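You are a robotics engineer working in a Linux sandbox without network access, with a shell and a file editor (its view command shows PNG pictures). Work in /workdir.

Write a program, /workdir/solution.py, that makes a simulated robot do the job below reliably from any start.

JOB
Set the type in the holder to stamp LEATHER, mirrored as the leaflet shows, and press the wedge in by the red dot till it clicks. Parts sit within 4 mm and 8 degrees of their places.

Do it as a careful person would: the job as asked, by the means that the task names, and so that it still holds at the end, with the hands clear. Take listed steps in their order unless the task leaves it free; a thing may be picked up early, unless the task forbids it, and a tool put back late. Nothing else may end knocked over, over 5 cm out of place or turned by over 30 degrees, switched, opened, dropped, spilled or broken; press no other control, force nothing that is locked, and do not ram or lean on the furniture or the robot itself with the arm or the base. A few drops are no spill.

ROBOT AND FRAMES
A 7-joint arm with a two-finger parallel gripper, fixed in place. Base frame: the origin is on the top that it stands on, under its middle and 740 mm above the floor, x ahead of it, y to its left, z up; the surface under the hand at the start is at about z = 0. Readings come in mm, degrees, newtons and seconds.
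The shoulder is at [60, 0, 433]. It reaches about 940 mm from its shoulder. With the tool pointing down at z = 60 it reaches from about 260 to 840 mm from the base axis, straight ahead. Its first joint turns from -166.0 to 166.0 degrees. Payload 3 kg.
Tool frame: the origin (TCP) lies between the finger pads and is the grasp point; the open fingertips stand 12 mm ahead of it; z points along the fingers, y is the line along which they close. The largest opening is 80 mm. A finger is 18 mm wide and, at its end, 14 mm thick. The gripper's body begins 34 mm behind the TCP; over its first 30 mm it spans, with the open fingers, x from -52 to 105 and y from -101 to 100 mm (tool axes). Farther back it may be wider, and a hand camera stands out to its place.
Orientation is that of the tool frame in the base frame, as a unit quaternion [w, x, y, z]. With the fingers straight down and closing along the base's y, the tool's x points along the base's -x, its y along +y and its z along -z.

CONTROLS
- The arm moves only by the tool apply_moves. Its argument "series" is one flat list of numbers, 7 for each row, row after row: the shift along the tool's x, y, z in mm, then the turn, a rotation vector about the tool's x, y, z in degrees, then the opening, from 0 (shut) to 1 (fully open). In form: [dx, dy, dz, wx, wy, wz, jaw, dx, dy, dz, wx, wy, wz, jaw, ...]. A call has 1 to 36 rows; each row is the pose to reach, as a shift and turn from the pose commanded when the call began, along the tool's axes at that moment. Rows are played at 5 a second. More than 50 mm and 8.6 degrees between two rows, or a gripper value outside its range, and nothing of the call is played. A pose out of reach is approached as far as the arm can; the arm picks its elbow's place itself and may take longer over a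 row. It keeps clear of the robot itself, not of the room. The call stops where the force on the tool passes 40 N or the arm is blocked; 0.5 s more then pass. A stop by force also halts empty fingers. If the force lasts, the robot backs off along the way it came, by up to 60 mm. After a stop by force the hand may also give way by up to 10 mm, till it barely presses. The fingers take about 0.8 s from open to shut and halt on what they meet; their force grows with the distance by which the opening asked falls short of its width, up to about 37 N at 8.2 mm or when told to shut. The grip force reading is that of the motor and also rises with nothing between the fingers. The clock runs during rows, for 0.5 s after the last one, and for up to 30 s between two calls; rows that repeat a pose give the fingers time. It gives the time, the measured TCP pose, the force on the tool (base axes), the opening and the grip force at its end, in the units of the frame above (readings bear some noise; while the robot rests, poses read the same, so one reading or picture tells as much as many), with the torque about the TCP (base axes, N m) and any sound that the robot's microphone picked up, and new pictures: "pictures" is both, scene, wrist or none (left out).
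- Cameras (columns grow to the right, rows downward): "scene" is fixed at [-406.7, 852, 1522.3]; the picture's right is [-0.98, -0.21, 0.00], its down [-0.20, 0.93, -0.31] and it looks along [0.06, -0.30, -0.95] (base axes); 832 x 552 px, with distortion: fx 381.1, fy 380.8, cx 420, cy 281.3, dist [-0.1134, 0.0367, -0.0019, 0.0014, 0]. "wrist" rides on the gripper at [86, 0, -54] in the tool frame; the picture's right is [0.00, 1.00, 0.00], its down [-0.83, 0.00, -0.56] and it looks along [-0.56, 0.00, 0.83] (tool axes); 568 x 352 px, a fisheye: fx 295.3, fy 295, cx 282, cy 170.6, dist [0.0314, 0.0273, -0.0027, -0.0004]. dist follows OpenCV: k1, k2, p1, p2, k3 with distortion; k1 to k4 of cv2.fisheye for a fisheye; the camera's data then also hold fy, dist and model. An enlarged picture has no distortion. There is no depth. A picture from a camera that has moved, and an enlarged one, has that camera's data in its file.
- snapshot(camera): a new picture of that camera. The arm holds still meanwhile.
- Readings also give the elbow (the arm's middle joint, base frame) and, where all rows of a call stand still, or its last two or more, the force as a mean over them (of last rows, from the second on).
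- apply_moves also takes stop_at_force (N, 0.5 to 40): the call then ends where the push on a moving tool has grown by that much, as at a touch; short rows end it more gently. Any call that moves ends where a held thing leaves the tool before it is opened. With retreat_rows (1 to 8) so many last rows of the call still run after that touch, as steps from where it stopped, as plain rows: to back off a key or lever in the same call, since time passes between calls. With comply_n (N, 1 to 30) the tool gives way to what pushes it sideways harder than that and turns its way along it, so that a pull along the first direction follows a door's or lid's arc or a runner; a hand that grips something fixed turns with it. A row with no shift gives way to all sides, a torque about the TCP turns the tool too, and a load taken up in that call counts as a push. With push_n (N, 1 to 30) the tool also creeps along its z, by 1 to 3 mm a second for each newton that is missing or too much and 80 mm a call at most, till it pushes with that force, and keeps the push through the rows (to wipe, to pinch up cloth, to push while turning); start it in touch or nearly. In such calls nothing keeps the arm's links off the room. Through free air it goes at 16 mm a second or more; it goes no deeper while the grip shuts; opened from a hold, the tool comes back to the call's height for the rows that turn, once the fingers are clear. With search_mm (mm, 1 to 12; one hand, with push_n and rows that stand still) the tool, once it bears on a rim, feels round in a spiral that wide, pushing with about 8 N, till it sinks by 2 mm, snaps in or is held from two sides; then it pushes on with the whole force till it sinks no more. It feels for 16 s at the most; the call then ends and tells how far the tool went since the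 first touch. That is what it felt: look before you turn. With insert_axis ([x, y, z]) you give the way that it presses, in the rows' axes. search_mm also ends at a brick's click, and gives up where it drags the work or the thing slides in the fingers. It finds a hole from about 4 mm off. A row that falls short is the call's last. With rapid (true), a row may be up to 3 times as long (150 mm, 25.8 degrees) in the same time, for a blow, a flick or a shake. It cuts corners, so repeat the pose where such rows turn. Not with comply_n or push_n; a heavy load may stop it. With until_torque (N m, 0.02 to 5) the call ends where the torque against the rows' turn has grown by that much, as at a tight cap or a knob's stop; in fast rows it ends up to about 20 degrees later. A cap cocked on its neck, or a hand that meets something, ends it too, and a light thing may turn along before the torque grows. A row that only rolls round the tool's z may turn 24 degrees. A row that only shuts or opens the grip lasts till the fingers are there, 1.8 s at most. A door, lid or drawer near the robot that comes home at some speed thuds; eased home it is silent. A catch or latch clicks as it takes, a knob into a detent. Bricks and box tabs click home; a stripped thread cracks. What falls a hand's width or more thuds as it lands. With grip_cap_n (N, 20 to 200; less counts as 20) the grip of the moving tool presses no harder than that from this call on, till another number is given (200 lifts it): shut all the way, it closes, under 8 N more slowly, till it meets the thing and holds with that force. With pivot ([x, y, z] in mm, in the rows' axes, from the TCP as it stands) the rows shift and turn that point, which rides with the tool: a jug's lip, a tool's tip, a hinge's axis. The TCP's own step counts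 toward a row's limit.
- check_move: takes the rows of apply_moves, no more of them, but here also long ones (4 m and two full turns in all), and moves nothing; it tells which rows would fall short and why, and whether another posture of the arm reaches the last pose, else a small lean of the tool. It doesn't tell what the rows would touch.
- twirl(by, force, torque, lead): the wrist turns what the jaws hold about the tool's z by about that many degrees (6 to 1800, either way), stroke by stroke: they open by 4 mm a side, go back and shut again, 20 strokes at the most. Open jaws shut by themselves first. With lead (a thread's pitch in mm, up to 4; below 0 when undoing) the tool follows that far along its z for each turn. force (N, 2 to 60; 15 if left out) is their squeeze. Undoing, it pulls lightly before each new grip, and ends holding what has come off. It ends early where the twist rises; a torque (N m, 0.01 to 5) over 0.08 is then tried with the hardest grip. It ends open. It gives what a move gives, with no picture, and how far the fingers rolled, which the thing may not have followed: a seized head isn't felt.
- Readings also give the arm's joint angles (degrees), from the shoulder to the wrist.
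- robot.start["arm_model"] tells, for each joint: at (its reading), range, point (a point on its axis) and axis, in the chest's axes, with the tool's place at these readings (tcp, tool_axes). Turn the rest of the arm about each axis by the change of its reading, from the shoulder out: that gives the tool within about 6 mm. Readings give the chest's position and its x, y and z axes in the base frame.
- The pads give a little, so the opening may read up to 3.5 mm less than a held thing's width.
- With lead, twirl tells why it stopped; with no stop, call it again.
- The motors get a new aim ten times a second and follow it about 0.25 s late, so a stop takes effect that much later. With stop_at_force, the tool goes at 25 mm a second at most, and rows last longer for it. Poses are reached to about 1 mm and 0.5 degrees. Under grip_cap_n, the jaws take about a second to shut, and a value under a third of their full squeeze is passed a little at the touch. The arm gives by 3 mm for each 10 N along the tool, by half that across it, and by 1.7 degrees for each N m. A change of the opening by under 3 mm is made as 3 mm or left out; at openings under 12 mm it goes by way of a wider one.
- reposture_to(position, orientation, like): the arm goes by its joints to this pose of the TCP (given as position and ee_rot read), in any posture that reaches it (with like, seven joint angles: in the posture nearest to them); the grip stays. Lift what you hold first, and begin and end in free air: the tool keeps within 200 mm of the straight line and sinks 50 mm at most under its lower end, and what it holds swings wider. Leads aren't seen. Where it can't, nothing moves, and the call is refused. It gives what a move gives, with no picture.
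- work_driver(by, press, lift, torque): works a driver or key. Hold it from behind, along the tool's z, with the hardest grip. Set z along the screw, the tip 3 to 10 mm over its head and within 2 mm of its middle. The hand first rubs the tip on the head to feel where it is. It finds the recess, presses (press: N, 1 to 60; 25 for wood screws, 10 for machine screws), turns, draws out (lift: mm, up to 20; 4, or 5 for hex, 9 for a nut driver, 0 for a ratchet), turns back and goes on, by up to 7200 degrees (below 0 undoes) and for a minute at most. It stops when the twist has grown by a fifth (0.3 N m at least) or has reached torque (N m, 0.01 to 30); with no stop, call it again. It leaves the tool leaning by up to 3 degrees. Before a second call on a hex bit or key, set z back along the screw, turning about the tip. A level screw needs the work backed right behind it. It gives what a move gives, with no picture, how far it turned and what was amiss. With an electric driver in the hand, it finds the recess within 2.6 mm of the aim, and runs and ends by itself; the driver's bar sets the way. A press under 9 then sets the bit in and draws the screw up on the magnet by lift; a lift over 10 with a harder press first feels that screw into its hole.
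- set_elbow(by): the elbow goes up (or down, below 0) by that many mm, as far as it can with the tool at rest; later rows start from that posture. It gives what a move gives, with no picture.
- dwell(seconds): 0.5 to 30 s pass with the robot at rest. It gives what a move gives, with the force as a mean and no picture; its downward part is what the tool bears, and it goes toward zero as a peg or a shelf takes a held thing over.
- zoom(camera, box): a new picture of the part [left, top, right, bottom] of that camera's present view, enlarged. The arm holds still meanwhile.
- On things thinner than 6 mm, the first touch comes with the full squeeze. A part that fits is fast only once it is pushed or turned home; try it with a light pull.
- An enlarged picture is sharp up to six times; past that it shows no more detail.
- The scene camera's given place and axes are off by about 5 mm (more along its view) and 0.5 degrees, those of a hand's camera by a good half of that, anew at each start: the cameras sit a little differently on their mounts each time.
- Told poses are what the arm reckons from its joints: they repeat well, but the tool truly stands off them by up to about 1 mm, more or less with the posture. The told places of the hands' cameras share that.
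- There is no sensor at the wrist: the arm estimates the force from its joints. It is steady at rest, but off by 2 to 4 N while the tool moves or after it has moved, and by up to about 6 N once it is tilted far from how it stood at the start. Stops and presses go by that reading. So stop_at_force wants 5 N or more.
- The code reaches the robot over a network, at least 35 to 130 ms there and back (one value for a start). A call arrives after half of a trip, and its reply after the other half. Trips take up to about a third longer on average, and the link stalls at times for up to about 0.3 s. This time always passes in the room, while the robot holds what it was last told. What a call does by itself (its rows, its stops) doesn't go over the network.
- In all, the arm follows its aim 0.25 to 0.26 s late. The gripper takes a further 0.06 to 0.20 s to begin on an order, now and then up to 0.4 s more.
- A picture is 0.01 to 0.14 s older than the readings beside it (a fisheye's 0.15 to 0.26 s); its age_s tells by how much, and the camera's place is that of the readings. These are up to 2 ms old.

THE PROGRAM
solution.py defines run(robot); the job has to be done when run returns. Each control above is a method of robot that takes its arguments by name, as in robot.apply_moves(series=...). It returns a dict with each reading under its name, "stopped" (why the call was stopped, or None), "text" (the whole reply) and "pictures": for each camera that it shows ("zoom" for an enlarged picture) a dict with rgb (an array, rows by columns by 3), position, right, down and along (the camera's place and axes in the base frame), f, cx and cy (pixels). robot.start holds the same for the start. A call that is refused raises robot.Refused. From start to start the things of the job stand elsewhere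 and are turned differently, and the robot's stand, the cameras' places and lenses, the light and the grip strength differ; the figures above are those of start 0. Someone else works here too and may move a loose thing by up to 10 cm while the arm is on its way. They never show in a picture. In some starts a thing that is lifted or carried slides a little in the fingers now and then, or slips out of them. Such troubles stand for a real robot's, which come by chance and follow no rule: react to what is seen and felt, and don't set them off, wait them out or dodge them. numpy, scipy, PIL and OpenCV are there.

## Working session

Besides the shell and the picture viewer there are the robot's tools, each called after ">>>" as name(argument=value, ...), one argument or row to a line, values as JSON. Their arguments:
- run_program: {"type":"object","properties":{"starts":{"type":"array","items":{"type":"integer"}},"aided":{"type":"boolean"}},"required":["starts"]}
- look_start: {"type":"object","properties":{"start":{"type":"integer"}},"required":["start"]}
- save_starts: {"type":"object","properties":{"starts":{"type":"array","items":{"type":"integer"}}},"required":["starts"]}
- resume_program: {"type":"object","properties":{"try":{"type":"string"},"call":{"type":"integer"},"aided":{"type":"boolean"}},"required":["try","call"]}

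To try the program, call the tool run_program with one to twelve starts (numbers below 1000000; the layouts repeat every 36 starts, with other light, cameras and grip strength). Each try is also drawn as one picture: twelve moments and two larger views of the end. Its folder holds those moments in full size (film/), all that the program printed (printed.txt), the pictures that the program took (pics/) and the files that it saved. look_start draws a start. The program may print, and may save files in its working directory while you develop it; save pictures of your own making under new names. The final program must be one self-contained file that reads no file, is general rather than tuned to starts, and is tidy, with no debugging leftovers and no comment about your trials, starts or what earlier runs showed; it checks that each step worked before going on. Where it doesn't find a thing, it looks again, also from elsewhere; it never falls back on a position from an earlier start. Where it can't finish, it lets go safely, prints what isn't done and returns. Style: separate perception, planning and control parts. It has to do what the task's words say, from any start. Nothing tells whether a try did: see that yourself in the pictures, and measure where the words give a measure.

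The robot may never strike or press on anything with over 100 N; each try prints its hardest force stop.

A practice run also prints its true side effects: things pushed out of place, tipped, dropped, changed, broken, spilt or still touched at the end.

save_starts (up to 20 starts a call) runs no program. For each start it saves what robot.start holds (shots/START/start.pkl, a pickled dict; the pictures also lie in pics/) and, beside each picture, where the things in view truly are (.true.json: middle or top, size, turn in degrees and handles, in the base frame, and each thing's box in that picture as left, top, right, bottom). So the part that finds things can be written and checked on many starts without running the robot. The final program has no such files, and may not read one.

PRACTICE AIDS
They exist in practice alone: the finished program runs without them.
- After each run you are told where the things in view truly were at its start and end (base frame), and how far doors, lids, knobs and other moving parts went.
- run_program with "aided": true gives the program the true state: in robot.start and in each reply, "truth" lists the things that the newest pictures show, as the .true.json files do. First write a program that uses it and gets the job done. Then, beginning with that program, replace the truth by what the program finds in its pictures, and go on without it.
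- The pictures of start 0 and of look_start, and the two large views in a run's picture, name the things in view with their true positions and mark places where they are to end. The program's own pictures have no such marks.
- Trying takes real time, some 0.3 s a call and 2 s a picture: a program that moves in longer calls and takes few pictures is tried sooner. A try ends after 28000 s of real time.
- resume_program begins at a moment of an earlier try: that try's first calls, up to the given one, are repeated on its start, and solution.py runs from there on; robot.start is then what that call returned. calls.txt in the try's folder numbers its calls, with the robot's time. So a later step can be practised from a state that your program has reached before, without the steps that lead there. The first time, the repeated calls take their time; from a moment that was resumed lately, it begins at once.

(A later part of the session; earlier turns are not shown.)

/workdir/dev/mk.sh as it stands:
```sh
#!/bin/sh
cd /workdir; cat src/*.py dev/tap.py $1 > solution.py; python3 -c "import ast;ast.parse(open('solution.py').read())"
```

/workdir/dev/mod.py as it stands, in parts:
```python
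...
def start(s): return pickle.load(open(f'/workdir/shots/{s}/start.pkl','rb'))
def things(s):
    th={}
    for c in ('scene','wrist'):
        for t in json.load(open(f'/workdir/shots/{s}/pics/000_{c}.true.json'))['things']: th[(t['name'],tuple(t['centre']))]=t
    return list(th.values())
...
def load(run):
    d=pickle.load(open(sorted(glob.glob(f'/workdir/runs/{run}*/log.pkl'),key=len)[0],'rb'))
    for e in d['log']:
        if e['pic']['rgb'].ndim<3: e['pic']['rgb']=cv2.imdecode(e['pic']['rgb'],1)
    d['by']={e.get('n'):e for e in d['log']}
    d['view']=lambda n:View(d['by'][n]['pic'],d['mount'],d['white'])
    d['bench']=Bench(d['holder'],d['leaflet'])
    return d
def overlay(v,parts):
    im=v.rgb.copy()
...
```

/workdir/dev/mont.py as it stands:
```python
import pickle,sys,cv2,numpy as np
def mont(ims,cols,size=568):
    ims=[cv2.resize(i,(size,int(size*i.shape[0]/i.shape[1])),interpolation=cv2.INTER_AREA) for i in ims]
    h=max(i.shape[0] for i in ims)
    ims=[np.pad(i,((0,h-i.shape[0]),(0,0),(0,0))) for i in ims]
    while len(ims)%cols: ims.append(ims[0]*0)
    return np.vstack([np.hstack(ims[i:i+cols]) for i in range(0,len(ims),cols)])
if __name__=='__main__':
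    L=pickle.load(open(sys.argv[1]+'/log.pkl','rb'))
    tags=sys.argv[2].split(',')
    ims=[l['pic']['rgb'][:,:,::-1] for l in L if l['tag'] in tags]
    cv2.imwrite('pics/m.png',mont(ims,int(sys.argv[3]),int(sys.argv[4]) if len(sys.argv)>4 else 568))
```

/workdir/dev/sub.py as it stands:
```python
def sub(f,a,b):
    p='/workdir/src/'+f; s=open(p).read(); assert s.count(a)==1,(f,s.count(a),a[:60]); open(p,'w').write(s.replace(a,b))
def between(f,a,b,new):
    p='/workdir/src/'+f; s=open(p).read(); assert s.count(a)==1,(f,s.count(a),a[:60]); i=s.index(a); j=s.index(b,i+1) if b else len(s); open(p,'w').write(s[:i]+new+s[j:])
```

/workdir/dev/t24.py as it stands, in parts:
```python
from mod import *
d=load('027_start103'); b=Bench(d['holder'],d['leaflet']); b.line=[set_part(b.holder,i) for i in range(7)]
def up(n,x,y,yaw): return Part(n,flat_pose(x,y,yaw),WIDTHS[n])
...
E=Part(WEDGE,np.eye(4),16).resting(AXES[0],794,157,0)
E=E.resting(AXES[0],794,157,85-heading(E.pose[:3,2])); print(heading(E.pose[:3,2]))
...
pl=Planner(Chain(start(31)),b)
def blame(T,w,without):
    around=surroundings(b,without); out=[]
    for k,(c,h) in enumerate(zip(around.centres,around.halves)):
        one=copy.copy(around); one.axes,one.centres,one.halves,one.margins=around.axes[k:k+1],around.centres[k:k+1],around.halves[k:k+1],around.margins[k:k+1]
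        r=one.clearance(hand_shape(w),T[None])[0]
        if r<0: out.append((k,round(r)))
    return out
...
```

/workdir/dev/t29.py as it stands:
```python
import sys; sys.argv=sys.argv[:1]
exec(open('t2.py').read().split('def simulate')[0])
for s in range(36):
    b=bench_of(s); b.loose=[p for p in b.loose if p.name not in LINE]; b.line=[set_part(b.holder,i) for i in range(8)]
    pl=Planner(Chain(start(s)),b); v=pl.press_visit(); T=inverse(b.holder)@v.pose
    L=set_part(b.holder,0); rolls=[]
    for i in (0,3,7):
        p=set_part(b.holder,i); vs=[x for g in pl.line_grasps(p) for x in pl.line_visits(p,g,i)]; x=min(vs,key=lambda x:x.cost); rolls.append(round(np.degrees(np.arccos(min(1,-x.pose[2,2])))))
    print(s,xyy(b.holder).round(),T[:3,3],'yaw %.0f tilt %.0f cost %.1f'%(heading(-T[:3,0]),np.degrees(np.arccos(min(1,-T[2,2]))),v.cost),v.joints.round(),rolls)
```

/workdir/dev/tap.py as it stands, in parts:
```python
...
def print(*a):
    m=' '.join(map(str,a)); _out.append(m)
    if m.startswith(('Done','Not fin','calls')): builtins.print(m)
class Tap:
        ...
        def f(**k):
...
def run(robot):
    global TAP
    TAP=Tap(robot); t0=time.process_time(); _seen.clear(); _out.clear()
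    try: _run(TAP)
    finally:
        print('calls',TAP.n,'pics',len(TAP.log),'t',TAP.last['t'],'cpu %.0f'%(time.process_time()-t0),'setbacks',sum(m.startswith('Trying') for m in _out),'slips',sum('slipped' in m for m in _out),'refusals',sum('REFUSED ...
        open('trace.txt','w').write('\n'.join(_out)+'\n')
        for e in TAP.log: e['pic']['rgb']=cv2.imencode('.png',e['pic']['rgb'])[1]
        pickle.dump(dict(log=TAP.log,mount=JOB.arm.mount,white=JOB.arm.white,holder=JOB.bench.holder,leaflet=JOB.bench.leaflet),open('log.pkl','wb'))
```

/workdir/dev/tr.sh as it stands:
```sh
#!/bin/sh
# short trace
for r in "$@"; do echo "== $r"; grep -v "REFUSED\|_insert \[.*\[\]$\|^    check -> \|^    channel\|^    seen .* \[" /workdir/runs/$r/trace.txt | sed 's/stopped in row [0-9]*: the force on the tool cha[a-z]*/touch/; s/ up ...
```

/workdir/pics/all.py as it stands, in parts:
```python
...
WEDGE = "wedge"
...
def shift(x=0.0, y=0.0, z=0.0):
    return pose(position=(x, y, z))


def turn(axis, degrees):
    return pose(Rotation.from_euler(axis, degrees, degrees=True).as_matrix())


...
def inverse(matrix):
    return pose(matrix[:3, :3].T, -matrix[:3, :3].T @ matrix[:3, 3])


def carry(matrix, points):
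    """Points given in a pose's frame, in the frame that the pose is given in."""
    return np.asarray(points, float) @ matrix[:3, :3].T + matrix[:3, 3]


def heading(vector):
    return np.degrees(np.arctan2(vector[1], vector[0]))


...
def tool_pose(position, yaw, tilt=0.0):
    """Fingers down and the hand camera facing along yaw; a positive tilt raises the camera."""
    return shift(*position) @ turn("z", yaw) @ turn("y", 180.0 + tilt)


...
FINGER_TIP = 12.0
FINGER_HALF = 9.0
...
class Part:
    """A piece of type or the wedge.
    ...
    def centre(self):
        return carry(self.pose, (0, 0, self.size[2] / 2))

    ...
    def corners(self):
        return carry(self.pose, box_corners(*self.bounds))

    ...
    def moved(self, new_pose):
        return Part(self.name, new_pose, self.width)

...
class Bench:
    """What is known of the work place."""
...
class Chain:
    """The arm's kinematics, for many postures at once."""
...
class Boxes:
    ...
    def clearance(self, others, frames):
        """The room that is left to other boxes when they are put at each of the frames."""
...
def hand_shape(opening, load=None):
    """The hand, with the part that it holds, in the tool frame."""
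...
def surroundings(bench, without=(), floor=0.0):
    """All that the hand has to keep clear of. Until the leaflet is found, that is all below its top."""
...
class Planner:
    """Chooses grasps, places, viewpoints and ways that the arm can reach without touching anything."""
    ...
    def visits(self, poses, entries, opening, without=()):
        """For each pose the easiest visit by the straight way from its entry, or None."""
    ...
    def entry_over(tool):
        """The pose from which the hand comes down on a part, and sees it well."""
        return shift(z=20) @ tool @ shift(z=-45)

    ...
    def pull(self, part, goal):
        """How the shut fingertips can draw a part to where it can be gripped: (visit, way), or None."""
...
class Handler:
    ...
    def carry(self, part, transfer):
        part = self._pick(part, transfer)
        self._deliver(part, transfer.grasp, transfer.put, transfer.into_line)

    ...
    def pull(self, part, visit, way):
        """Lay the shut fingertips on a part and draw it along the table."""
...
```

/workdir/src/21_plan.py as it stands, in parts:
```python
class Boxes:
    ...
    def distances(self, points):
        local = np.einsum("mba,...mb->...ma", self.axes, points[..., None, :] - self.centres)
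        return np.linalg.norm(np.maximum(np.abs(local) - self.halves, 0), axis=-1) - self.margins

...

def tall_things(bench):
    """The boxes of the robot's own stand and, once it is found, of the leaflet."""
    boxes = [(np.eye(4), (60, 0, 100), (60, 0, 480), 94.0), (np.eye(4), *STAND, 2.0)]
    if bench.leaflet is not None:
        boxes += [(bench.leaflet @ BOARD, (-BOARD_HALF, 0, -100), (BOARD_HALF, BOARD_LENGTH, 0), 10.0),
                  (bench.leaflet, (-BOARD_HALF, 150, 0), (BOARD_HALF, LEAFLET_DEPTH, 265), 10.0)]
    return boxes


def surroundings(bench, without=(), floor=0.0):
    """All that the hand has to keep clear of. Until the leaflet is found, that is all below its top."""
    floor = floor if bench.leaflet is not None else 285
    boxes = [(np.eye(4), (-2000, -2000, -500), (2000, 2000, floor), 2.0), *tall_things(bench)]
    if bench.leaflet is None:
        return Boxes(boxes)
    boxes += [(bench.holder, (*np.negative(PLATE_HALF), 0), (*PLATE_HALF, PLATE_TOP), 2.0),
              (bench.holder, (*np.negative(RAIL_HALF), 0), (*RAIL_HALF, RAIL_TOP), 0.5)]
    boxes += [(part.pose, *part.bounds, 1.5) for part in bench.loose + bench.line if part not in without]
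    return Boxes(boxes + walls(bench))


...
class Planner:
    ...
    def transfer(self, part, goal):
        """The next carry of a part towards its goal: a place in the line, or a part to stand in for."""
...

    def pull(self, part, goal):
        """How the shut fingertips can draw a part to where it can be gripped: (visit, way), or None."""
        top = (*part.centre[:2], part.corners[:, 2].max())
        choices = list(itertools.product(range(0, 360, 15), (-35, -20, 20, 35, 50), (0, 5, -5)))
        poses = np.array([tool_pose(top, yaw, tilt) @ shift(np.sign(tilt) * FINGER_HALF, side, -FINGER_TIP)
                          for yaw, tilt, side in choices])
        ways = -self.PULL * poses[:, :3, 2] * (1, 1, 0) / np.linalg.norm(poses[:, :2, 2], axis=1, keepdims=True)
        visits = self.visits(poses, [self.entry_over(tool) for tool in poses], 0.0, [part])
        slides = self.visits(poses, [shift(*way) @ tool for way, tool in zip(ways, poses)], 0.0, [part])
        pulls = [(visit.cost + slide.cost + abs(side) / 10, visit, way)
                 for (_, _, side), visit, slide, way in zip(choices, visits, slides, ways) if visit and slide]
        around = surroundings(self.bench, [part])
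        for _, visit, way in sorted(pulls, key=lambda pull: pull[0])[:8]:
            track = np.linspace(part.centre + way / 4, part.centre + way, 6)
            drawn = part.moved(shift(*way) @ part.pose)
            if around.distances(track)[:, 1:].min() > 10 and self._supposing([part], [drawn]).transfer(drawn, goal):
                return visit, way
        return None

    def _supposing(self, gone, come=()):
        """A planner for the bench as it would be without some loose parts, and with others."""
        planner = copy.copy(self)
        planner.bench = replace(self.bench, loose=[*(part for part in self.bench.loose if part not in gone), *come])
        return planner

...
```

```bash
cd /workdir; sed -i "s#open('t2.py')#open('/workdir/dev/t2.py')#" dev/t29.py; python3 dev/t29.py
```

```text
0 [246.  24. -90.] [-58.5   0.   57. ] yaw -90 tilt 0 cost 1.3 [  -2.   24.    8.  160. -139.    5.  -35.] [10, 10, 10]
1 [438. -91. -45.] [-53.5   0.   57. ] yaw 0 tilt 0 cost 0.0 [ -9.  23.  -0. 161.   0.  -4.  36.] [0, 0, 0]
2 [ 420. -204.    0.] [-53.5   0.   57. ] yaw -0 tilt 0 cost 0.0 [-34.  24.  -0. 157.  -0.  -1. -34.] [0, 0, 0]
3 [488. 236.  -0.] [-53.5   0.   57. ] yaw 180 tilt 0 cost 0.0 [  32.   28.   -0.  144.   -0.    8. -148.] [0, 0, 0]
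4 [464. 252.   0.] [-53.5   0.   57. ] yaw -0 tilt 0 cost 0.0 [ 36.  28.  -0. 146.  -0.   6.  36.] [0, 0, 0]
5 [480. 248.   0.] [-53.5   0.   57. ] yaw 180 tilt 0 cost 0.0 [  34.   28.    0.  144.   -0.    8. -146.] [0, 0, 0]
6 [ 504. -160.  -45.] [-53.5  -0.   57. ] yaw 0 tilt 0 cost 0.0 [-17.  27.  -0. 147.   0.   5.  28.] [0, 0, 0]
7 [ 512. -168.  -45.] [-53.5  -0.   57. ] yaw 0 tilt 0 cost 0.0 [-17.  28.   0. 146.   0.   7.  28.] [0, 0, 0]
8 [ 508. -164.  -45.] [-53.5   0.   57. ] yaw 0 tilt 0 cost 0.0 [-17.  28.   0. 147.  -0.   6.  28.] [0, 0, 0]
9 [ 448. -152.  -45.] [-53.5   0.   57. ] yaw 180 tilt 0 cost 0.0 [ -18.   24.   -0.  157.   -0.   -1. -153.] [0, 0, 0]
10 [428. 212.   0.] [-53.5   0.   57. ] yaw -0 tilt 0 cost 0.0 [ 34.  25.  -0. 155.  -0.   0.  34.] [0, 0, 0]
11 [ 476. -156.    0.] [-53.5   0.   57. ] yaw -0 tilt 0 cost 0.0 [-23.  25.  -0. 152.  -0.   2. -23.] [0, 0, 0]
12 [ 496. -172.  -45.] [-53.5  -0.   57. ] yaw 180 tilt 0 cost 0.0 [ -19.   27.   -0.  148.   -0.    5. -154.] [0, 0, 0]
13 [ 260. -380.  -45.] [-53.5   0.   57. ] yaw 0 tilt 0 cost 0.0 [-65.  25.   0. 155.   0.   0. -20.] [0, 0, 0]
14 [ 504. -168.  -45.] [-53.5  -0.   57. ] yaw 0 tilt 0 cost 0.0 [-18.  27.   0. 147.   0.   6.  27.] [0, 0, 0]
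15 [ 484. -144.    0.] [-53.5   0.   57. ] yaw -0 tilt 0 cost 0.0 [-21.  26.  -0. 152.  -0.   2. -21.] [0, 0, 0]
16 [328. 192.   0.] [-53.5   0.   57. ] yaw 180 tilt 0 cost 1.3 [  46.   22.   -9.  169.  -17.  -12. -125.] [0, 0, 0]
17 [ 512. -164.  -45.] [-53.5   0.   57. ] yaw 0 tilt 0 cost 0.0 [-17.  28.  -0. 146.  -0.   6.  28.] [0, 0, 0]
18 [ 240. -476.  -90.] [-53.5   0.   57. ] yaw 180 tilt 0 cost 0.0 [ -67.   29.    0.  141.    0.    9. -157.] [0, 0, 0]
19 [ 248. -428.  -90.] [-53.5   0.   57. ] yaw 180 tilt 0 cost 0.0 [ -63.   27.   -0.  148.   -0.    5. -153.] [0, 0, 0]
20 [ 480. -140.    0.] [-53.5   0.   57. ] yaw -0 tilt 0 cost 0.0 [-21.  25.  -0. 153.   0.   2. -21.] [0, 0, 0]
21 [ 308. -368.  -45.] [-53.5  -0.   57. ] yaw 180 tilt 0 cost 0.0 [ -58.   25.   -0.  153.    0.    2. -193.] [0, 0, 0]
22 [ 500. -168.  -45.] [-53.5  -0.   57. ] yaw 0 tilt 0 cost 0.0 [-18.  27.  -0. 148.  -0.   5.  27.] [0, 0, 0]
23 [444. -96. -45.] [-53.5  -0.   57. ] yaw 180 tilt 0 cost 0.0 [ -10.   24.    0.  160.    0.   -3. -145.] [0, 0, 0]
24 [ 192. -372.  -90.] [-53.5   0.   57. ] yaw 180 tilt 0 cost 0.0 [ -67.   23.    0.  161.    0.   -4. -157.] [0, 0, 0]
25 [252. -60. -90.] [-58.5   0.   57. ] yaw -90 tilt 0 cost 1.3 [ 27.  23.  -9. 162. 142.   6.  56.] [6, 6, 6]
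26 [364. -20. -45.] [-53.5  -0.   57. ] yaw 180 tilt 0 cost 1.1 [  -7.   25.   -5.  154. -119.   -3.  -28.] [0, 0, 0]
27 [152. 476.  90.] [-53.5  -0.   57. ] yaw 180 tilt 0 cost 0.0 [  78.   28.   -0.  146.    0.    6. -192.] [0, 0, 0]
28 [ 472. -160.    0.] [-53.5   0.   57. ] yaw -0 tilt 0 cost 0.0 [-24.  25.   0. 153.   0.   2. -24.] [0, 0, 0]
29 [ 504. -160.  -45.] [-53.5  -0.   57. ] yaw 0 tilt 0 cost 0.0 [-17.  27.   0. 147.   0.   5.  28.] [0, 0, 0]
30 [ 240. -480.  -90.] [-53.5   0.   57. ] yaw 180 tilt 0 cost 0.0 [ -67.   30.    0.  140.    0.   10. -157.] [0, 0, 0]
31 [476. -44.   0.] [-53.5   0.   57. ] yaw 180 tilt 0 cost 0.0 [  -7.   24.   -0.  157.   -0.   -1. -187.] [0, 0, 0]
32 [164. 468.  90.] [-53.5  -0.   57. ] yaw -0 tilt 0 cost 0.0 [ 76.  27.   0. 147.   0.   6. -14.] [0, 0, 0]
33 [ 504. -176.  -45.] [-53.5  -0.   57. ] yaw 180 tilt 0 cost 0.0 [ -19.   27.    0.  147.   -0.    6. -154.] [0, 0, 0]
34 [492. 244.   0.] [-53.5   0.   57. ] yaw 180 tilt 0 cost 0.0 [  33.   29.   -0.  143.    0.    8. -147.] [0, 0, 0]
35 [ 508. -172.  -45.] [-53.5  -0.   57. ] yaw 0 tilt 0 cost 0.0 [-18.  28.  -0. 146.  -0.   6.  27.] [0, 0, 0]
```

```bash
cd /workdir/dev; grep calibrate ../runs/02[78]_start103/trace.txt; python3 -c "
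from mod import *
for t in things(31):
    if 'leaf' in t['name'] or 'wedge' in t['name']: print(t)
"; sed "s/027_start103/028_start103/" t24.py > t24b.py; cat > t25.py <<'E'
from t24b import *
print(carry(inverse(b.leaflet),E.centre))
self=pl; part=E
top = (*part.centre[:2], part.corners[:, 2].max())
choices = list(itertools.product(range(0, 360, 15), (-35, -20, 20, 35, 50), (0, 5, -5)))
poses = np.array([tool_pose(top, yaw, tilt) @ shift(np.sign(tilt) * FINGER_HALF, side, -FINGER_TIP) for yaw, tilt, side in choices])
around=surroundings(b,[E]); r=around.clearance(hand_shape(0.0),poses)
for k in np.argsort(-r)[:12]: print(choices[k],r[k].round(1),blame(poses[k],0.0,[E]),blame(pl.entry_over(poses[k]),0.0,[E]),pl.visits(poses[k],pl.entry_over(poses[k]),0.0,[E])[0] is not None)
print(pl.pull(E,7))
E
python3 t25.py; ls ../runs/028_start103/film
```

```text
../runs/027_start103/trace.txt:    calibrate -> holder [475.  -55.7] -0.4 leaflet [549.8 209.9] 2 mount [ 0.7 -0.1  1.3 -0.  -0.1 -0.1] t=28
../runs/028_start103/trace.txt:    calibrate -> holder [475.  -55.7] -0.4 leaflet [549.5 208.8] 2 mount [ 0.6  0.4  1.2  0.1 -0.1 -0.1] t=27
{'name': 'stamp leaflet', 'centre': [548.0, 208.0, 133.0], 'size': [420.0, 193.0, 265.0], 'yaw': 2.0, 'tilt': 0, 'foot_top_z': [0.0, 265.0], 'box': [166, -185, 534, 378]}
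85.0
[242.59  36.27   8.  ]
(0, 50, 0) 10.5 [] [] False
(0, 50, -5) 10.4 [] [] False
(15, 50, -5) 9.3 [] [] False
(345, 50, 5) 8.9 [] [] False
(15, 50, 0) 8.2 [] [] False
(315, 50, 5) 8.1 [] [] False
(330, 50, 5) 8.0 [] [] False
(345, 50, 0) 7.4 [] [] False
(0, 35, -5) 7.2 [] [] False
(15, 50, 5) 7.0 [] [] False
(0, 50, 5) 6.5 [] [] False
(345, 50, -5) 6.0 [] [] False
(Visit(pose=array([[  0.  ,   1.  ,   0.  , 799.  ],
       [  0.64,  -0.  ,   0.77, 153.59],
       [  0.77,   0.  ,  -0.64,  30.61],
       [  0.  ,   0.  ,   0.  ,   1.  ]]), entry=array([[  0.  ,   1.  ,   0.  , 799.  ],
       [  0.64,  -0.  ,   0.77, 119.12],
       [  0.77,   0.  ,  -0.64,  79.53],
       [  0.  ,   0.  ,   0.  ,   1.  ]]), joints=array([-21.94,  79.11,  36.51,  62.16,  16.45,  53.42,  68.4 ]), cost=np.float64(2.0106759956771345)), array([ -0., -60.,   0.]))
00_0s.png
01_26s.png
02_49s.png
03_73s.png
04_98s.png
05_129s.png
06_161s.png
07_202s.png
08_255s.png
09_318s.png
10_397s.png
11_474s.png
```

```bash
cd /workdir; python3 - <<'E'
s=open('dev/tap.py').read()
s=s.replace("leaflet=JOB.bench.leaflet),open","leaflet=JOB.bench.leaflet,loose=[vars(p) for p in JOB.bench.loose],line=[vars(p) for p in JOB.bench.line],table_points=JOB.bench.table_points,failed=JOB.planner.failed,start={k:v for k,v in robot.start.items() if k in('arm_model','chest position')}),open")
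open('dev/tap.py','w').write(s)
s=open('dev/mod.py').read()
s=s.replace("    return d\n","    if 'loose' in d:\n        d['full']=Bench(d['holder'],d['leaflet'],[Part(**p) for p in d['loose']],[Part(**p) for p in d['line']],d['table_points']); d['planner']=Planner(Chain(d['start']),d['full']); d['planner'].failed=d['failed']\n    return d\n")
open('dev/mod.py','w').write(s)
E
dev/mk.sh
```

```text
(no output)
```

>>> run_program(
  starts=[103,108,61,36],
)

```text
start 103: the program ran to its end; ended at 439 s after 319 calls; force stops 0; side effects: none; picture: runs/029_start103/film.png
truly, at the start (base frame, mm): letter l type middle [276.0, -3.0, 12.0], turned -147.0 degrees; letter e type middle [517.0, 35.0, 12.0], turned 151.0 degrees; letter a type middle [703.0, 74.0, 12.0], turned -91.0 degrees; letter t type middle [418.0, -196.0, 12.0], turned 68.0 degrees; letter h type middle [892.0, -61.0, 12.0], turned -128.0 degrees; letter e type middle [676.0, -97.0, 12.0], turned -85.0 degrees; letter r type middle [209.0, -150.0, 12.0], turned 32.0 degrees; locking wedge middle [793.0, 158.0, 8.0], turned -94.0 degrees; letter f type middle [225.0, -75.0, 12.0], turned -3.0 degrees
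truly, at the end (base frame, mm): letter l type middle [528.0, -55.0, 36.0], turned 0.0 degrees; letter e type middle [455.0, -55.0, 36.0], turned -1.0 degrees; letter a type middle [500.0, -55.0, 36.0], turned 0.0 degrees; letter t type middle [485.0, -55.0, 36.0], turned 0.0 degrees; letter h type middle [470.0, -55.0, 36.0], turned 180.0 degrees; letter e type middle [515.0, -55.0, 36.0], turned 0.0 degrees; letter r type middle [441.0, -55.0, 36.0], turned -1.0 degrees; locking wedge middle [793.0, 158.0, 8.0], turned -94.0 degrees; letter p type middle [655.0, -5.0, 12.0], turned 5.0 degrees; stamp leaflet middle [548.0, 208.0, 133.0], turned 2.0 degrees; letter k type middle [725.0, -75.0, 12.0], turned -6.0 degrees
Not finished: the wedge cannot be reached. Left to do: set the wedge, press the wedge home.
calls 319 pics 86 t 438.6 cpu 56 setbacks 4 slips 2 refusals 1

start 108: the program ran to its end; ended at 478 s after 316 calls; force stops 0; side effects: none; picture: runs/029_start108/film.png
truly, at the start (base frame, mm): letter l type middle [279.0, 298.0, 12.0], turned 44.0 degrees; letter e type middle [190.0, 269.0, 12.0], turned -145.0 degrees; letter a type middle [296.0, -210.0, 12.0], turned -144.0 degrees; letter t type middle [236.0, 170.0, 12.0], turned -124.0 degrees; letter h type middle [225.0, -362.0, 12.0], turned -167.0 degrees; letter e type middle [364.0, -142.0, 12.0], turned 171.0 degrees; letter r type middle [130.0, 343.0, 12.0], turned 13.0 degrees; locking wedge middle [246.0, -265.0, 8.0], turned 30.0 degrees; letter k type middle [225.0, -225.0, 12.0], turned -96.0 degrees; letter p type middle [295.0, -155.0, 12.0], turned -85.0 degrees
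truly, at the end (base frame, mm): letter l type middle [245.0, -28.0, 36.0], turned -90.0 degrees; letter e type middle [245.0, 45.0, 36.0], turned -89.0 degrees; letter a type middle [245.0, 0.0, 36.0], turned -90.0 degrees; letter t type middle [245.0, 15.0, 36.0], turned -90.0 degrees; letter h type middle [245.0, 30.0, 36.0], turned -90.0 degrees; letter e type middle [245.0, -15.0, 36.0], turned -90.0 degrees; letter r type middle [245.0, 59.0, 36.0], turned -89.0 degrees; locking wedge middle [245.0, 76.0, 35.0], turned 91.0 degrees; stamp leaflet middle [481.0, 102.0, 133.0], turned -95.0 degrees; letter p type middle [295.0, -155.0, 12.0], turned -85.0 degrees; letter f type middle [225.0, 275.0, 12.0], turned -93.0 degrees; letter k type middle [225.0, -225.0, 12.0], turned -96.0 degrees
Done: the line is set for LEATHER, mirrored, and the wedge has clicked.
calls 316 pics 72 t 478.2 cpu 35 setbacks 0 slips 0 refusals 8

start 61: the program ran to its end; ended at 550 s after 337 calls; force stops 0; side effects: none; picture: runs/029_start61/film.png
truly, at the start (base frame, mm): letter l type middle [448.0, 171.0, 12.0], turned 37.0 degrees; letter e type middle [284.0, 77.0, 12.0], turned -20.0 degrees; letter a type middle [212.0, -386.0, 12.0], turned 10.0 degrees; letter t type middle [331.0, -3.0, 12.0], turned 11.0 degrees; letter h type middle [167.0, -436.0, 12.0], turned -78.0 degrees; letter e type middle [140.0, -174.0, 12.0], turned -153.0 degrees; letter r type middle [191.0, 282.0, 12.0], turned 22.0 degrees; locking wedge middle [229.0, -456.0, 8.0], turned 23.0 degrees; letter k type middle [225.0, -325.0, 12.0], turned -96.0 degrees; letter p type middle [295.0, -255.0, 12.0], turned -85.0 degrees; stamp leaflet middle [514.0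, -129.0, 133.0], turned -92.0 degrees
truly, at the end (base frame, mm): letter l type middle [245.0, -128.0, 36.0], turned -90.0 degrees; letter e type middle [245.0, -55.0, 36.0], turned -90.0 degrees; letter a type middle [245.0, -100.0, 36.0], turned -90.0 degrees; letter t type middle [245.0, -85.0, 36.0], turned -90.0 degrees; letter h type middle [245.0, -70.0, 36.0], turned -90.0 degrees; letter e type middle [245.0, -115.0, 36.0], turned -90.0 degrees; letter r type middle [245.0, -41.0, 36.0], turned -90.0 degrees; locking wedge middle [245.0, -24.0, 35.0], turned -90.0 degrees; letter p type middle [295.0, -255.0, 12.0], turned -85.0 degrees; stamp leaflet middle [514.0, -129.0, 133.0], turned -92.0 degrees; letter f type middle [225.0, 175.0, 12.0], turned -93.0 degrees; letter k type middle [225.0, -325.0, 12.0], turned -96.0 degrees
Done: the line is set for LEATHER, mirrored, and the wedge has clicked.
calls 337 pics 80 t 550.0 cpu 67 setbacks 0 slips 0 refusals 5

start 36: the program ran to its end; ended at 683 s after 445 calls; force stops 0; side effects: none; picture: runs/029_start36/film.png
truly, at the start (base frame, mm): letter l type middle [279.0, 298.0, 12.0], turned 44.0 degrees; letter e type middle [190.0, 269.0, 12.0], turned -145.0 degrees; letter a type middle [296.0, -210.0, 12.0], turned -144.0 degrees; letter t type middle [236.0, 170.0, 12.0], turned -124.0 degrees; letter h type middle [225.0, -362.0, 12.0], turned -167.0 degrees; letter e type middle [364.0, -141.0, 12.0], turned 171.0 degrees; letter r type middle [129.0, 343.0, 12.0], turned 13.0 degrees; locking wedge middle [246.0, -265.0, 8.0], turned 30.0 degrees; stamp leaflet middle [481.0, 102.0, 133.0], turned -95.0 degrees; letter p type middle [295.0, -155.0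, 12.0], turned -85.0 degrees; letter k type middle [225.0, -225.0, 12.0], turned -96.0 degrees
truly, at the end (base frame, mm): letter l type middle [245.0, -28.0, 36.0], turned -90.0 degrees; letter e type middle [245.0, -15.0, 36.0], turned -90.0 degrees; letter a type middle [245.0, 0.0, 36.0], turned -90.0 degrees; letter t type middle [245.0, 15.0, 36.0], turned -90.0 degrees; letter h type middle [245.0, 30.0, 36.0], turned -90.0 degrees; letter e type middle [245.0, 45.0, 36.0], turned -90.0 degrees; letter r type middle [245.0, 59.0, 36.0], turned -90.0 degrees; locking wedge middle [245.0, 76.0, 35.0], turned -90.0 degrees; stamp leaflet middle [481.0, 102.0, 133.0], turned -95.0 degrees; letter p type middle [295.0, -155.0, 12.0], turned -85.0 degrees; letter k type middle [225.0, -225.0, 12.0], turned -96.0 degrees; letter f type middle [225.0, 275.0, 12.0], turned -93.0 degrees
Done: the line is set for LEATHER, mirrored, and the wedge has clicked.
calls 445 pics 99 t 682.9 cpu 48 setbacks 6 slips 3 refusals 26
```

```bash
cd /workdir; W=150 dev/tr.sh 029_start36 | grep -v "scan ->"; grep "press_wedge" runs/029_start{108,61}/trace.txt | cut -c1-190; grep REFUSED runs/029_start36/trace.txt | cut -c1-330 | head -30
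```

```text
== 029_start36
 calibrate -> holder [244.6 24.4] -89.8 leaflet [480.8 101.6] -95 mount [ 0.3 -0.9 -3.5 -0. -0. 0.1] t=63
#43 t=63 look_over [213.5 314.3 0. ]
#54 t=71 look_over [214.6 24.3 0. ]
#67 t=81 look_over [ 215.8 -265.7 0. ]
#74 t=93 carry L[279 298 11] yaw45 LINE tilt -0->-0 cost 8.3 to [248.7 -25.6 50.2]
 #86 t=112 _swing [-55.4 78.7 109.4] F [-0.5 0.4 0.7] w 0.0 the held thing left the tool; the commanded []
Trying again: the part slipped out of the fingers.
#86 t=112 look_over [323.1 80.1 109.4]
 read_line -> [] of 0
#95 t=124 carry L[325 93 12] yaw-31 LINE tilt -0->-0 cost 9.5 to [248.7 -25.6 50.2]
#117 t=157 carry E[ 365 -141 12] yaw171 table tilt 20->20 cost 17.2 to [318. 266.6 17. ]
Trying again: the E is no longer where it was.
#122 t=166 carry E[190 269 11] yaw-145 LINE tilt -0->-0 cost 9.3 to [248.7 -13.1 50.2]
 #135 t=187 _swing [-150.1 55. 84.1] F [-0.6 -0.2 -0.2] w 0.0 the held thing left the tool; the commanded []
Trying again: the part slipped out of the fingers.
#135 t=187 look_over [299.1 174.7 84.1]
 read_line -> [0] of 1
#146 t=200 carry E[308 197 12] yaw137 LINE tilt -0->-0 cost 8.5 to [248.7 -13.1 50.2]
 #166 t=214 _swing [-130.8 47. 166.3] F [-1. 0.5 0.1] w 28.0 ['out of reach, approached as far as the arm can: row 2 (row 2: the arm ']
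Trying again: a pose was out of reach.
#166 t=214 carry E[308 197 12] yaw137 LINE tilt -0->-0 cost 10.1 to [248.7 -13.1 50.2]
 #175 t=231 _swing [-83.5 86.1 84.3] F [0.5 0.3 0. ] w 0.0 the held thing left the tool; the commanded []
Trying again: the part slipped out of the fingers.
#175 t=231 look_over [330.4 108.3 84.3]
 read_line -> [0] of 1
#184 t=242 carry E[327 117 12] yaw178 LINE tilt -0->-0 cost 10.1 to [248.7 -13.1 50.2]
 #199 t=268 _insert [30.7 5.9 67.6] F [-2.2 1.2 0.3] w 17.4 ['out of reach, approached as far as the arm can: row 5 (row 5: the arm ']
Trying again: a pose was out of reach.
#200 t=269 unload 
 #208 t=281 _set_down [-241.6 72.9 26.5] F [-0.4 0.6 -0.8] w 17.4 touch []
#210 t=284 carry E[319 265 11] yaw-40 LINE tilt -0->-0 cost 8.3 to [248.7 -13.1 50.2]
#232 t=321 carry A[ 297 -210 12] yaw-144 LINE tilt -0->-0 cost 8.5 to [248.6 0.4 50.2]
#254 t=353 carry T[236 170 12] yaw-124 table tilt -0->-0 cost 16.1 to [303.5 309.6 19.9]
 #266 t=379 _set_down [-285.1 60.1 18.5] F [-1. 0.9 0.6] w 14.2 touch []
#268 t=382 carry T[304 310 11] yaw-100 LINE tilt -0->-0 cost 9.2 to [249.5 16.9 50.8]
#290 t=413 carry H[ 226 -363 12] yaw14 LINE tilt -0->-0 cost 8.8 to [248.5 31.4 50.2]
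#314 t=456 carry E[ 403 -185 12] yaw172 table tilt -0->-0 cost 14.6 to [ 380.5 -200.1 16.1]
 #327 t=481 _set_down [225.4 134.9 16.3] F [-0.1 0.3 0.3] w 13.2 touch []
#329 t=485 carry E[ 381 -200 11] yaw-160 LINE tilt -0->-0 cost 8.9 to [248.5 46.9 50.2]
#352 t=520 carry R[129 343 12] yaw13 LINE tilt -0->-0 cost 8.8 to [248.4 60.4 50.2]
 seen R None
 read_line -> [0, 1, 2, 3, 4, 5, 6] of 7
 read_line -> [0, 1, 2, 3, 4, 5, 6] of 7
#381 t=559 examine wedge[ 246 -266 10]?
 examine -> +wedge[ 245 -266 8] up[1 0 0] yaw-150 -wedge
#392 t=578 carry wedge[ 245 -266 8] up[1 0 0] yaw-150 table tilt -35->55 cost 5.8 to [ 328.8 -267. 20. ]
 #405 t=615 _set_down [292. 83.4 20.5] F [ 0.2 -0.3 3.4] w 17.3 touch []
#408 t=619 examine wedge[ 321 -260 10]?
 examine -> +wedge[ 321 -261 10] yaw140 -wedge
#415 t=628 carry wedge[ 321 -261 10] yaw140 LINE tilt -0->-0 cost 8.7 to [248.4 75.4 50.2]
 seen wedge None
#436 t=661 press_wedge 
 #437 t=663 press_wedge [-53.7 11. 88.4] F [-0.6 2.1 -0.2] w 0.0 []
 #439 t=670 press_wedge [-58.9 -0. 65. ] F [0. 0. 0.4] w 0.0 []
 #440 t=674 press_wedge [-58.7 0.6 57.5] F [-1.4 0.2 0.5] w 0.0 touch ['heard: snap']
 #441 t=675 press_wedge [-59. -0.3 94.6] F [-0.5 0.2 -0.5] w 0.0 []
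 read_line -> [0, 1, 2, 3, 4, 5, 6, 7] of 8
Done: the line is set for LEATHER, mirrored, and the wedge has clicked.
calls 445 pics 99 t 682.9 cpu 48 setbacks 6 slips 3 refusals 26
runs/029_start108/trace.txt:#307 t=458 press_wedge 
runs/029_start108/trace.txt:     #308 t=459 press_wedge [-51.4  11.1  87.1] F [ 1.9 -0.7 -0.1] w 0.0  []
runs/029_start108/trace.txt:     #310 t=466 press_wedge [-58.3  -0.1  64.8] F [-0.8 -2.4  1.1] w 0.0  []
runs/029_start108/trace.txt:     #311 t=470 press_wedge [-58.5   0.5  57.5] F [ 1.7 -1.6  1.5] w 0.0 stopped in row 15: the force on the tool cha ['heard: snap']
runs/029_start108/trace.txt:     #312 t=471 press_wedge [-58.6   0.1  95.5] F [-0.4 -0.7 -1.4] w 0.0  []
runs/029_start61/trace.txt:#328 t=530 press_wedge 
runs/029_start61/trace.txt:     #329 t=532 press_wedge [-50.7  12.1  89.3] F [-1.9  0.3 -0.5] w 0.0  []
runs/029_start61/trace.txt:     #332 t=538 press_wedge [-58.4  -0.3  65.3] F [ 0.4 -1.5  0.6] w 0.0  []
runs/029_start61/trace.txt:     #333 t=542 press_wedge [-58.9   0.5  57.3] F [-1.9 -0.9  1.2] w 0.0 stopped in row 20: the force on the tool cha ['heard: snap']
runs/029_start61/trace.txt:     #334 t=544 press_wedge [-57.8  -0.1  95. ] F [0.2 0.3 0.3] w 0.0  []
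     #6 REFUSED reposture_to it found no way there; nothing moved [  2.8 -18.3 -19.2 153.   -8.5  44.5  -9.4] [ -27.3  -50.    36.3  168.9   31.9   59.2 -199.3] [347.4  23.2 343.5]
     #8 REFUSED reposture_to it found no way there; nothing moved [ -11.3  -33.9    7.5  160.9   11.1   51.8 -103.8] [ -27.3  -50.    36.3  168.9   31.9   59.2 -199.3] [347.4  23.2 343.5]
     #10 REFUSED reposture_to it found no way there; nothing moved [ -16.4  -41.2   18.9  165.1   19.1   54.7 -149.9] [ -27.3  -50.    36.3  168.9   31.9   59.2 -199.3] [347.4  23.2 343.5]
     #11 REFUSED reposture_to it found no way there; nothing moved [ -16.4  -41.2   18.9  165.1   19.1   54.7 -149.9] [ -21.8  -45.6   27.6  167.    25.5   56.9 -174.6] [360.7  21.4 356.7]
     #13 REFUSED reposture_to it found no way there; nothing moved [ -15.9  -42.6   19.8  166.3   19.5   55.  -160. ] [ -21.8  -45.6   27.6  167.    25.5   56.9 -174.6] [360.7  21.4 356.7]
     #15 REFUSED reposture_to it found no way there; nothing moved [ -12.9  -43.    17.9  167.5   17.3   54.4 -168.3] [ -27.3  -50.    36.3  168.9   31.9   59.2 -199.3] [347.4  23.2 343.5]
     #16 REFUSED reposture_to it found no way there; nothing moved [ -12.9  -43.    17.9  167.5   17.3   54.4 -168.3] [ -20.1  -46.5   27.1  168.2   24.6   56.8 -183.8] [354.1  23.7 353. ]
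     #18 REFUSED reposture_to it found no way there; nothing moved [ -10.8  -44.2   16.9  168.9   15.8   54.2 -176.9] [ -27.3  -50.    36.3  168.9   31.9   59.2 -199.3] [347.4  23.2 343.5]
     #55 REFUSED reposture_to it found no way there; nothing moved [ 62.6 -21.7   1.5 163.2   0.7  53.6  -0.4] [ 73.3 -62.5 -88.  169.  -59.   83.6  45.3] [240.4  28.3 209.5]
     #57 REFUSED reposture_to it found no way there; nothing moved [ 69.5 -43.1 -45.  166.  -30.5  69.2  23.3] [ 73.3 -62.5 -88.  169.  -59.   83.6  45.3] [240.4  28.3 209.5]
     #59 REFUSED reposture_to it found no way there; nothing moved [ 68.9 -49.2 -63.6 168.1 -41.9  73.4  31.5] [ 73.3 -62.5 -88.  169.  -59.   83.6  45.3] [240.4  28.3 209.5]
     #61 REFUSED reposture_to it found no way there; nothing moved [ 69.4 -51.5 -73.3 169.  -47.3  75.   35.8] [ 73.3 -62.5 -88.  169.  -59.   83.6  45.3] [240.4  28.3 209.5]
     #134 REFUSED reposture_to it found no way there; nothing moved [  64.5   24.2   -1.7  166.8   -4.5  -11.  -148.6] [ -8.7  28.3  22.6 161.  106.6  -8.8  -4. ] [255.3 -13.   87.6]
     #148 REFUSED reposture_to it found no way there; nothing moved [-66.3 -43.   93.1 168.7  59.6  62.  -36.9] [-63.   20.9  77.6 169.  -73.6  21.4 -50.8] [286.3 164.7 165.7]
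     #150 REFUSED reposture_to it found no way there; nothing moved [-64.3  -9.4  84.  168.7 -10.   42.1 -41.8] [-63.   20.9  77.6 169.  -73.6  21.4 -50.8] [286.3 164.7 165.7]
     #151 REFUSED reposture_to it found no way there; nothing moved [-64.3  -9.4  84.  168.7 -10.   42.1 -41.8] [-63.7   5.8  80.8 168.8 -41.8  31.7 -46.3] [299.1  78.1 160.2]
     #153 REFUSED reposture_to it found no way there; nothing moved [-62.3  -1.7  80.6 168.8 -26.3  36.9 -43.8] [-63.7   5.8  80.8 168.8 -41.8  31.7 -46.3] [299.1  78.1 160.2]
     #155 REFUSED reposture_to it found no way there; nothing moved [-61.8   3.   78.9 168.6 -35.6  35.  -44.1] [-63.7   5.8  80.8 168.8 -41.8  31.7 -46.3] [299.1  78.1 160.2]
     #157 REFUSED reposture_to it found no way there; nothing moved [-70.6  -2.8  93.1 170.5 -25.1  26.7 -57.6] [-63.   20.9  77.6 169.  -73.6  21.4 -50.8] [286.3 164.7 165.7]
     #158 REFUSED reposture_to it found no way there; nothing moved [-70.6  -2.8  93.1 170.5 -25.1  26.7 -57.6] [-66.8   9.1  85.4 169.8 -49.3  24.  -54.2] [299.7 122.1 163.5]
     #160 REFUSED reposture_to it found no way there; nothing moved [-68.2   3.4  88.6 170.  -38.7  25.6 -54.8] [-66.8   9.1  85.4 169.8 -49.3  24.  -54.2] [299.7 122.1 163.5]
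     #162 REFUSED reposture_to it found no way there; nothing moved [-69.8   3.5  91.9 171.  -37.7  20.3 -62. ] [-63.   20.9  77.6 169.  -73.6  21.4 -50.8] [286.3 164.7 165.7]
     #163 REFUSED reposture_to it found no way there; nothing moved [-69.8   3.5  91.9 171.  -37.7  20.3 -62. ] [-66.4  12.2  84.8 170.  -55.6  20.8 -56.4] [295.3 145.5 167. ]
     #165 REFUSED reposture_to it found no way there; nothing moved [-72.5   4.4  96.  172.2 -37.4  15.1 -68.8] [-63.   20.9  77.6 169.  -73.6  21.4 -50.8] [286.3 164.7 165.7]
     #201 REFUSED reposture_to it found no way there; nothing moved [  36.    33.   -50.4  161.8 -104.9  -23.7    2.4] [ 54.5  10.6  -0.8 165.6   2.2   3.8 -88.5] [261.1 267.6 143.7]
     #202 REFUSED reposture_to it found no way there; nothing moved [  36.    33.   -50.4  161.8 -104.9  -23.7    2.4] [ 45.2  21.8 -25.6 163.7 -51.4 -10.  -43. ] [331.  153.  109.6]
```

```bash
cd /workdir/dev; cat > t25.py <<'E'
from mod import *
d=load('029_start103'); self=pl=d['planner']; b=d['full']; part=E=[p for p in b.loose if p.name==WEDGE][0]
print(E.centre,E.up,E.doubtful,[(p.name,p.centre) for p in b.loose])
top = (*part.centre[:2], part.corners[:, 2].max())
choices = list(itertools.product(range(0, 360, 15), (-35, -20, 20, 35, 50), (0, 5, -5)))
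poses = np.array([tool_pose(top, yaw, tilt) @ shift(np.sign(tilt) * FINGER_HALF, side, -FINGER_TIP) for yaw, tilt, side in choices])
ways = -self.PULL * poses[:, :3, 2] * (1, 1, 0) / np.linalg.norm(poses[:, :2, 2], axis=1, keepdims=True)
visits = self.visits(poses, [self.entry_over(tool) for tool in poses], 0.0, [part])
slides = self.visits(poses, [shift(*way) @ tool for way, tool in zip(ways, poses)], 0.0, [part])
around=surroundings(b,[E]); r=around.clearance(hand_shape(0.0),poses)
for k in np.flatnonzero(r>-3): print(choices[k],r[k].round(1),visits[k] is not None,slides[k] is not None,end='; ')
print(pl.pull(E,7))
E
python3 t25.py
```

```text
[793.43 157.32   8.  ] [1. 0. 0.] False [('K', array([726.78, -76.96,  11.5 ])), ('P', array([656.73,  -6.29,  11.5 ])), ('F', array([225.37, -75.09,  11.5 ])), ('wedge', array([793.43, 157.32,   8.  ]))]
(0, 20, -5) -0.6 False False; (0, 35, 0) 4.0 False False; (0, 35, 5) -0.4 False False; (0, 35, -5) 6.7 False False; (0, 50, 0) 10.1 False False; (0, 50, 5) 6.2 False False; (0, 50, -5) 9.9 False False; (15, 50, 0) 7.7 False False; (15, 50, 5) 6.5 False False; (15, 50, -5) 8.8 False False; (120, -35, 0) -2.6 False False; (120, -35, -5) 1.2 False False; (135, -35, 0) 0.6 False False; (135, -35, 5) -1.8 False False; (135, -35, -5) 4.2 False False; (150, -35, 0) 2.2 False False; (150, -35, 5) -0.4 False False; (150, -35, -5) 4.8 False False; (165, -35, 0) 3.9 False False; (165, -35, 5) 2.5 False False; (165, -35, -5) 5.4 False False; (180, -35, 0) 4.8 False False; (180, -35, 5) 4.8 False False; (180, -35, -5) 4.8 False False; (270, 50, 5) 0.4 True False; (285, 50, 0) -2.3 False False; (285, 50, 5) 2.6 False False; (300, 50, 0) 1.1 False False; (300, 50, 5) 5.5 False False; (300, 50, -5) -1.8 False False; (315, 50, 0) 4.0 False False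; (315, 50, 5) 7.6 False False; (315, 50, -5) 0.3 False False; (330, 50, 0) 4.9 False False; (330, 50, 5) 7.5 False False; (330, 50, -5) 2.2 False False; (345, 35, -5) -2.5 False False; (345, 50, 0) 7.0 False False; (345, 50, 5) 8.4 False False; (345, 50, -5) 5.5 False False; None
```

```bash
cd /workdir/dev; cat > t30.py <<'E'
from mod import *
import mod
d=load('029_start103'); self=pl=d['planner']; b=d['full']; part=E=[p for p in b.loose if p.name==WEDGE][0]
src=open('/workdir/src/21_plan.py').read(); f=src[src.index('def tall_things'):src.index('def surroundings')]
for m in (8,6,4,2,0):
    exec(f.replace('10.0','%f'%m),mod.__dict__)
    t=pl.transfer(E,7); p=pl.pull(E,7)
    D=lambda T:'tilt %.0f yaw %.0f %s'%(np.degrees(np.arctan2(T[2,0],-T[2,2])),heading(-T[:3,0]),T[:3,3])
    print(m,t and (D(t.pick.pose),t.cost,t.pick.joints),'PULL',p and D(p[0].pose))
E
python3 t30.py
```

```text
8 None PULL tilt 50 yaw -90 [798.43 153.91  30.61]
6 ('tilt -20 yaw 139 [801.22 145.31  22.84]', np.float64(24.467016982311062), array([  -3.66,   73.71,   16.28,   53.94,    7.3 ,   59.32, -138.76])) PULL tilt 50 yaw -90 [798.43 153.91  30.61]
4 ('tilt -20 yaw 139 [798.4  147.81  24.18]', np.float64(23.603421257473617), array([  -3.73,   72.68,   16.36,   55.77,    7.41,   58.48, -138.68])) PULL tilt 50 yaw -90 [798.43 153.91  30.61]
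2 ('tilt 50 yaw -83 [795.27 141.41  21.43]', np.float64(22.53516376941907), array([-18.31,  84.24,  33.74,  49.31,  15.4 ,  64.92,  65.35])) PULL tilt 50 yaw -90 [793.43 153.91  30.61]
0 ('tilt 36 yaw -83 [795.54 139.06  19.68]', np.float64(21.69836146004945), array([-13.81,  74.74,  26.05,  60.19,  12.38,  55.11,  70.82])) PULL tilt 50 yaw -90 [793.43 153.91  30.61]
```

View /workdir/runs/029_start103/film.png

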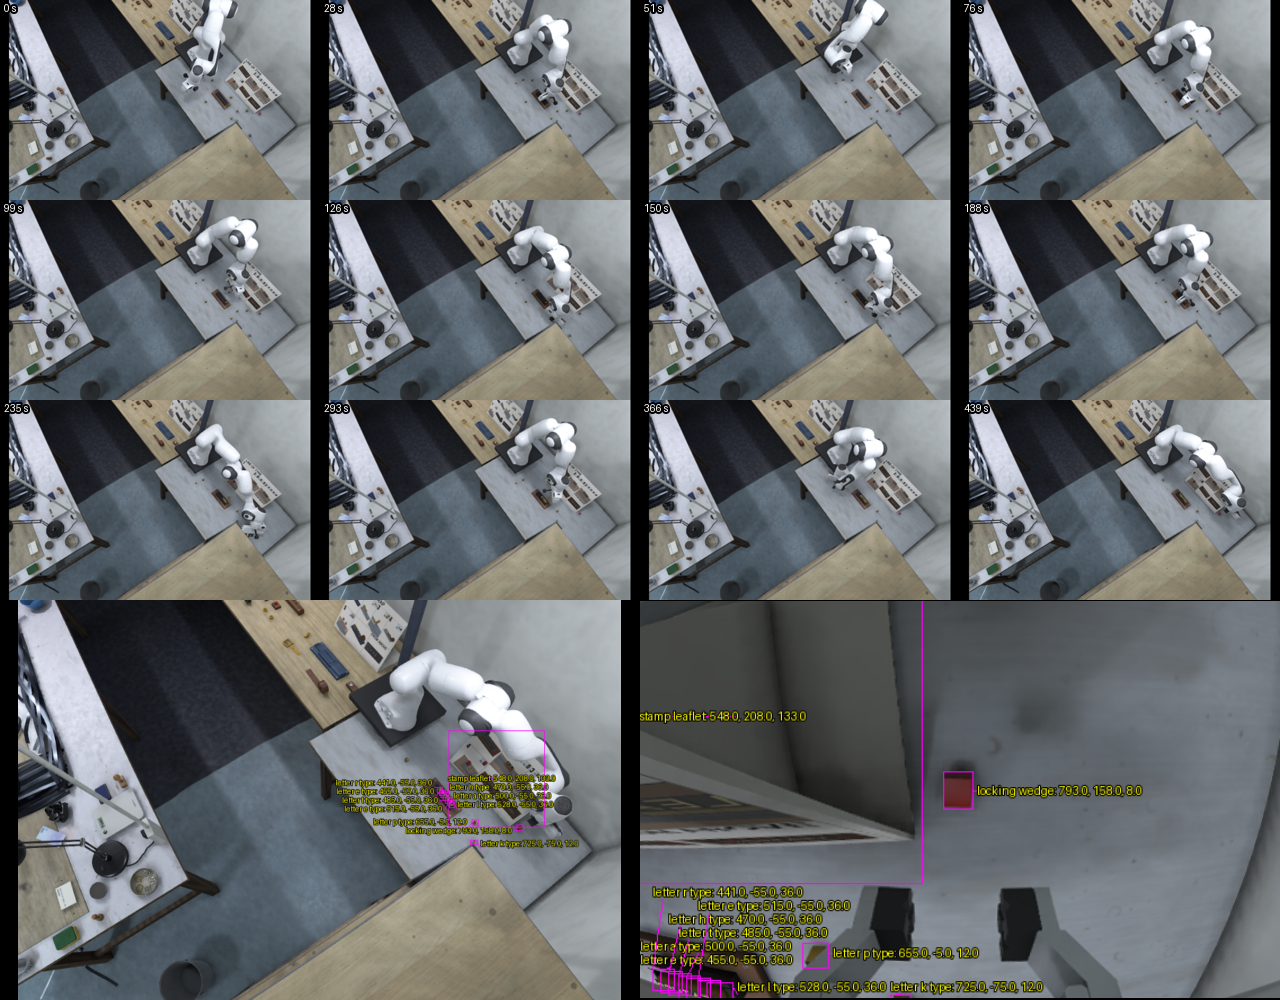

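```bash
cd /workdir/dev; cat > e3.py <<'E'
from sub import *
L='21_plan.py'
between(L,'    def pull(self, part, goal):','    def _supposing','''    def pull(self, part, goal):
        """How the shut fingertips can draw a part to where it can be gripped: (visit, way), or None."""
        top, around = (*part.centre[:2], part.corners[:, 2].max()), surroundings(self.bench, [part])
        choices = list(itertools.product(range(0, 360, 15), (-35, -20, 20, 35, 50), (0, 5, -5, 10, -10)))
        poses = [tool_pose(top, yaw, tilt) @ shift(np.sign(tilt) * FINGER_HALF, side, -FINGER_TIP)
                 for yaw, tilt, side in choices]
        visits = self.visits(poses, [self.entry_over(tool) for tool in poses], 0.0, [part])
        touches = [replace(visit, cost=visit.cost + abs(side) / 5) for (_, _, side), visit in zip(choices, visits) if visit]
        pulls = []
        for way in (carry(turn("z", yaw), (self.PULL, 0, 0)) for yaw in range(0, 360, 30) if touches):
            slides = self.visits([touch.pose for touch in touches], [shift(*way) @ touch.pose for touch in touches], 0.0, [part])
            track = np.linspace(part.centre + way / 4, part.centre + way, 6)
            drawn = part.moved(shift(*way) @ part.pose)
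            if any(slides) and around.distances(track)[:, 1:].min() > 10:
                onward = self._supposing([part], [drawn]).transfer(drawn, goal)
                pulls += [(touch.cost + slide.cost + onward.cost, touch, way)
                          for touch, slide in zip(touches, slides) if slide and onward]
        return min(pulls, key=lambda pull: pull[0])[1:] if pulls else None

''')
E
python3 e3.py; cat > t30.py <<'E'
from mod import *
d=load('029_start103'); self=pl=d['planner']; b=d['full']; part=E=[p for p in b.loose if p.name==WEDGE][0]
L=b.leaflet
for m in (0,3,6,10):
    b.leaflet=L@shift(m); t0=time.time(); p=pl.pull(E,7)
    D=lambda T:'tilt %.0f yaw %.0f %s'%(np.degrees(np.arctan2(T[2,0],-T[2,2])),heading(-T[:3,0]),T[:3,3])
    print(m,'PULL',p and (D(p[0].pose),p[1],p[0].cost,p[0].joints),time.time()-t0)
E
python3 t30.py; cd ..; dev/mk.sh
```

```text
0 PULL ('tilt 50 yaw -90 [803.43 153.91  30.61]', array([ -0., -60.,   0.]), np.float64(4.098354604084484), array([-21.21,  80.08,  36.39,  59.87,  16.23,  54.45,  68.79])) 2.034588575363159
3 PULL ('tilt 50 yaw -90 [803.43 153.91  30.61]', array([ -0., -60.,   0.]), np.float64(4.098354604084491), array([-21.21,  80.08,  36.39,  59.87,  16.23,  54.45,  68.79])) 2.0780463218688965
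6 PULL None 0.12748050689697266
10 PULL None 0.10537958145141602
```

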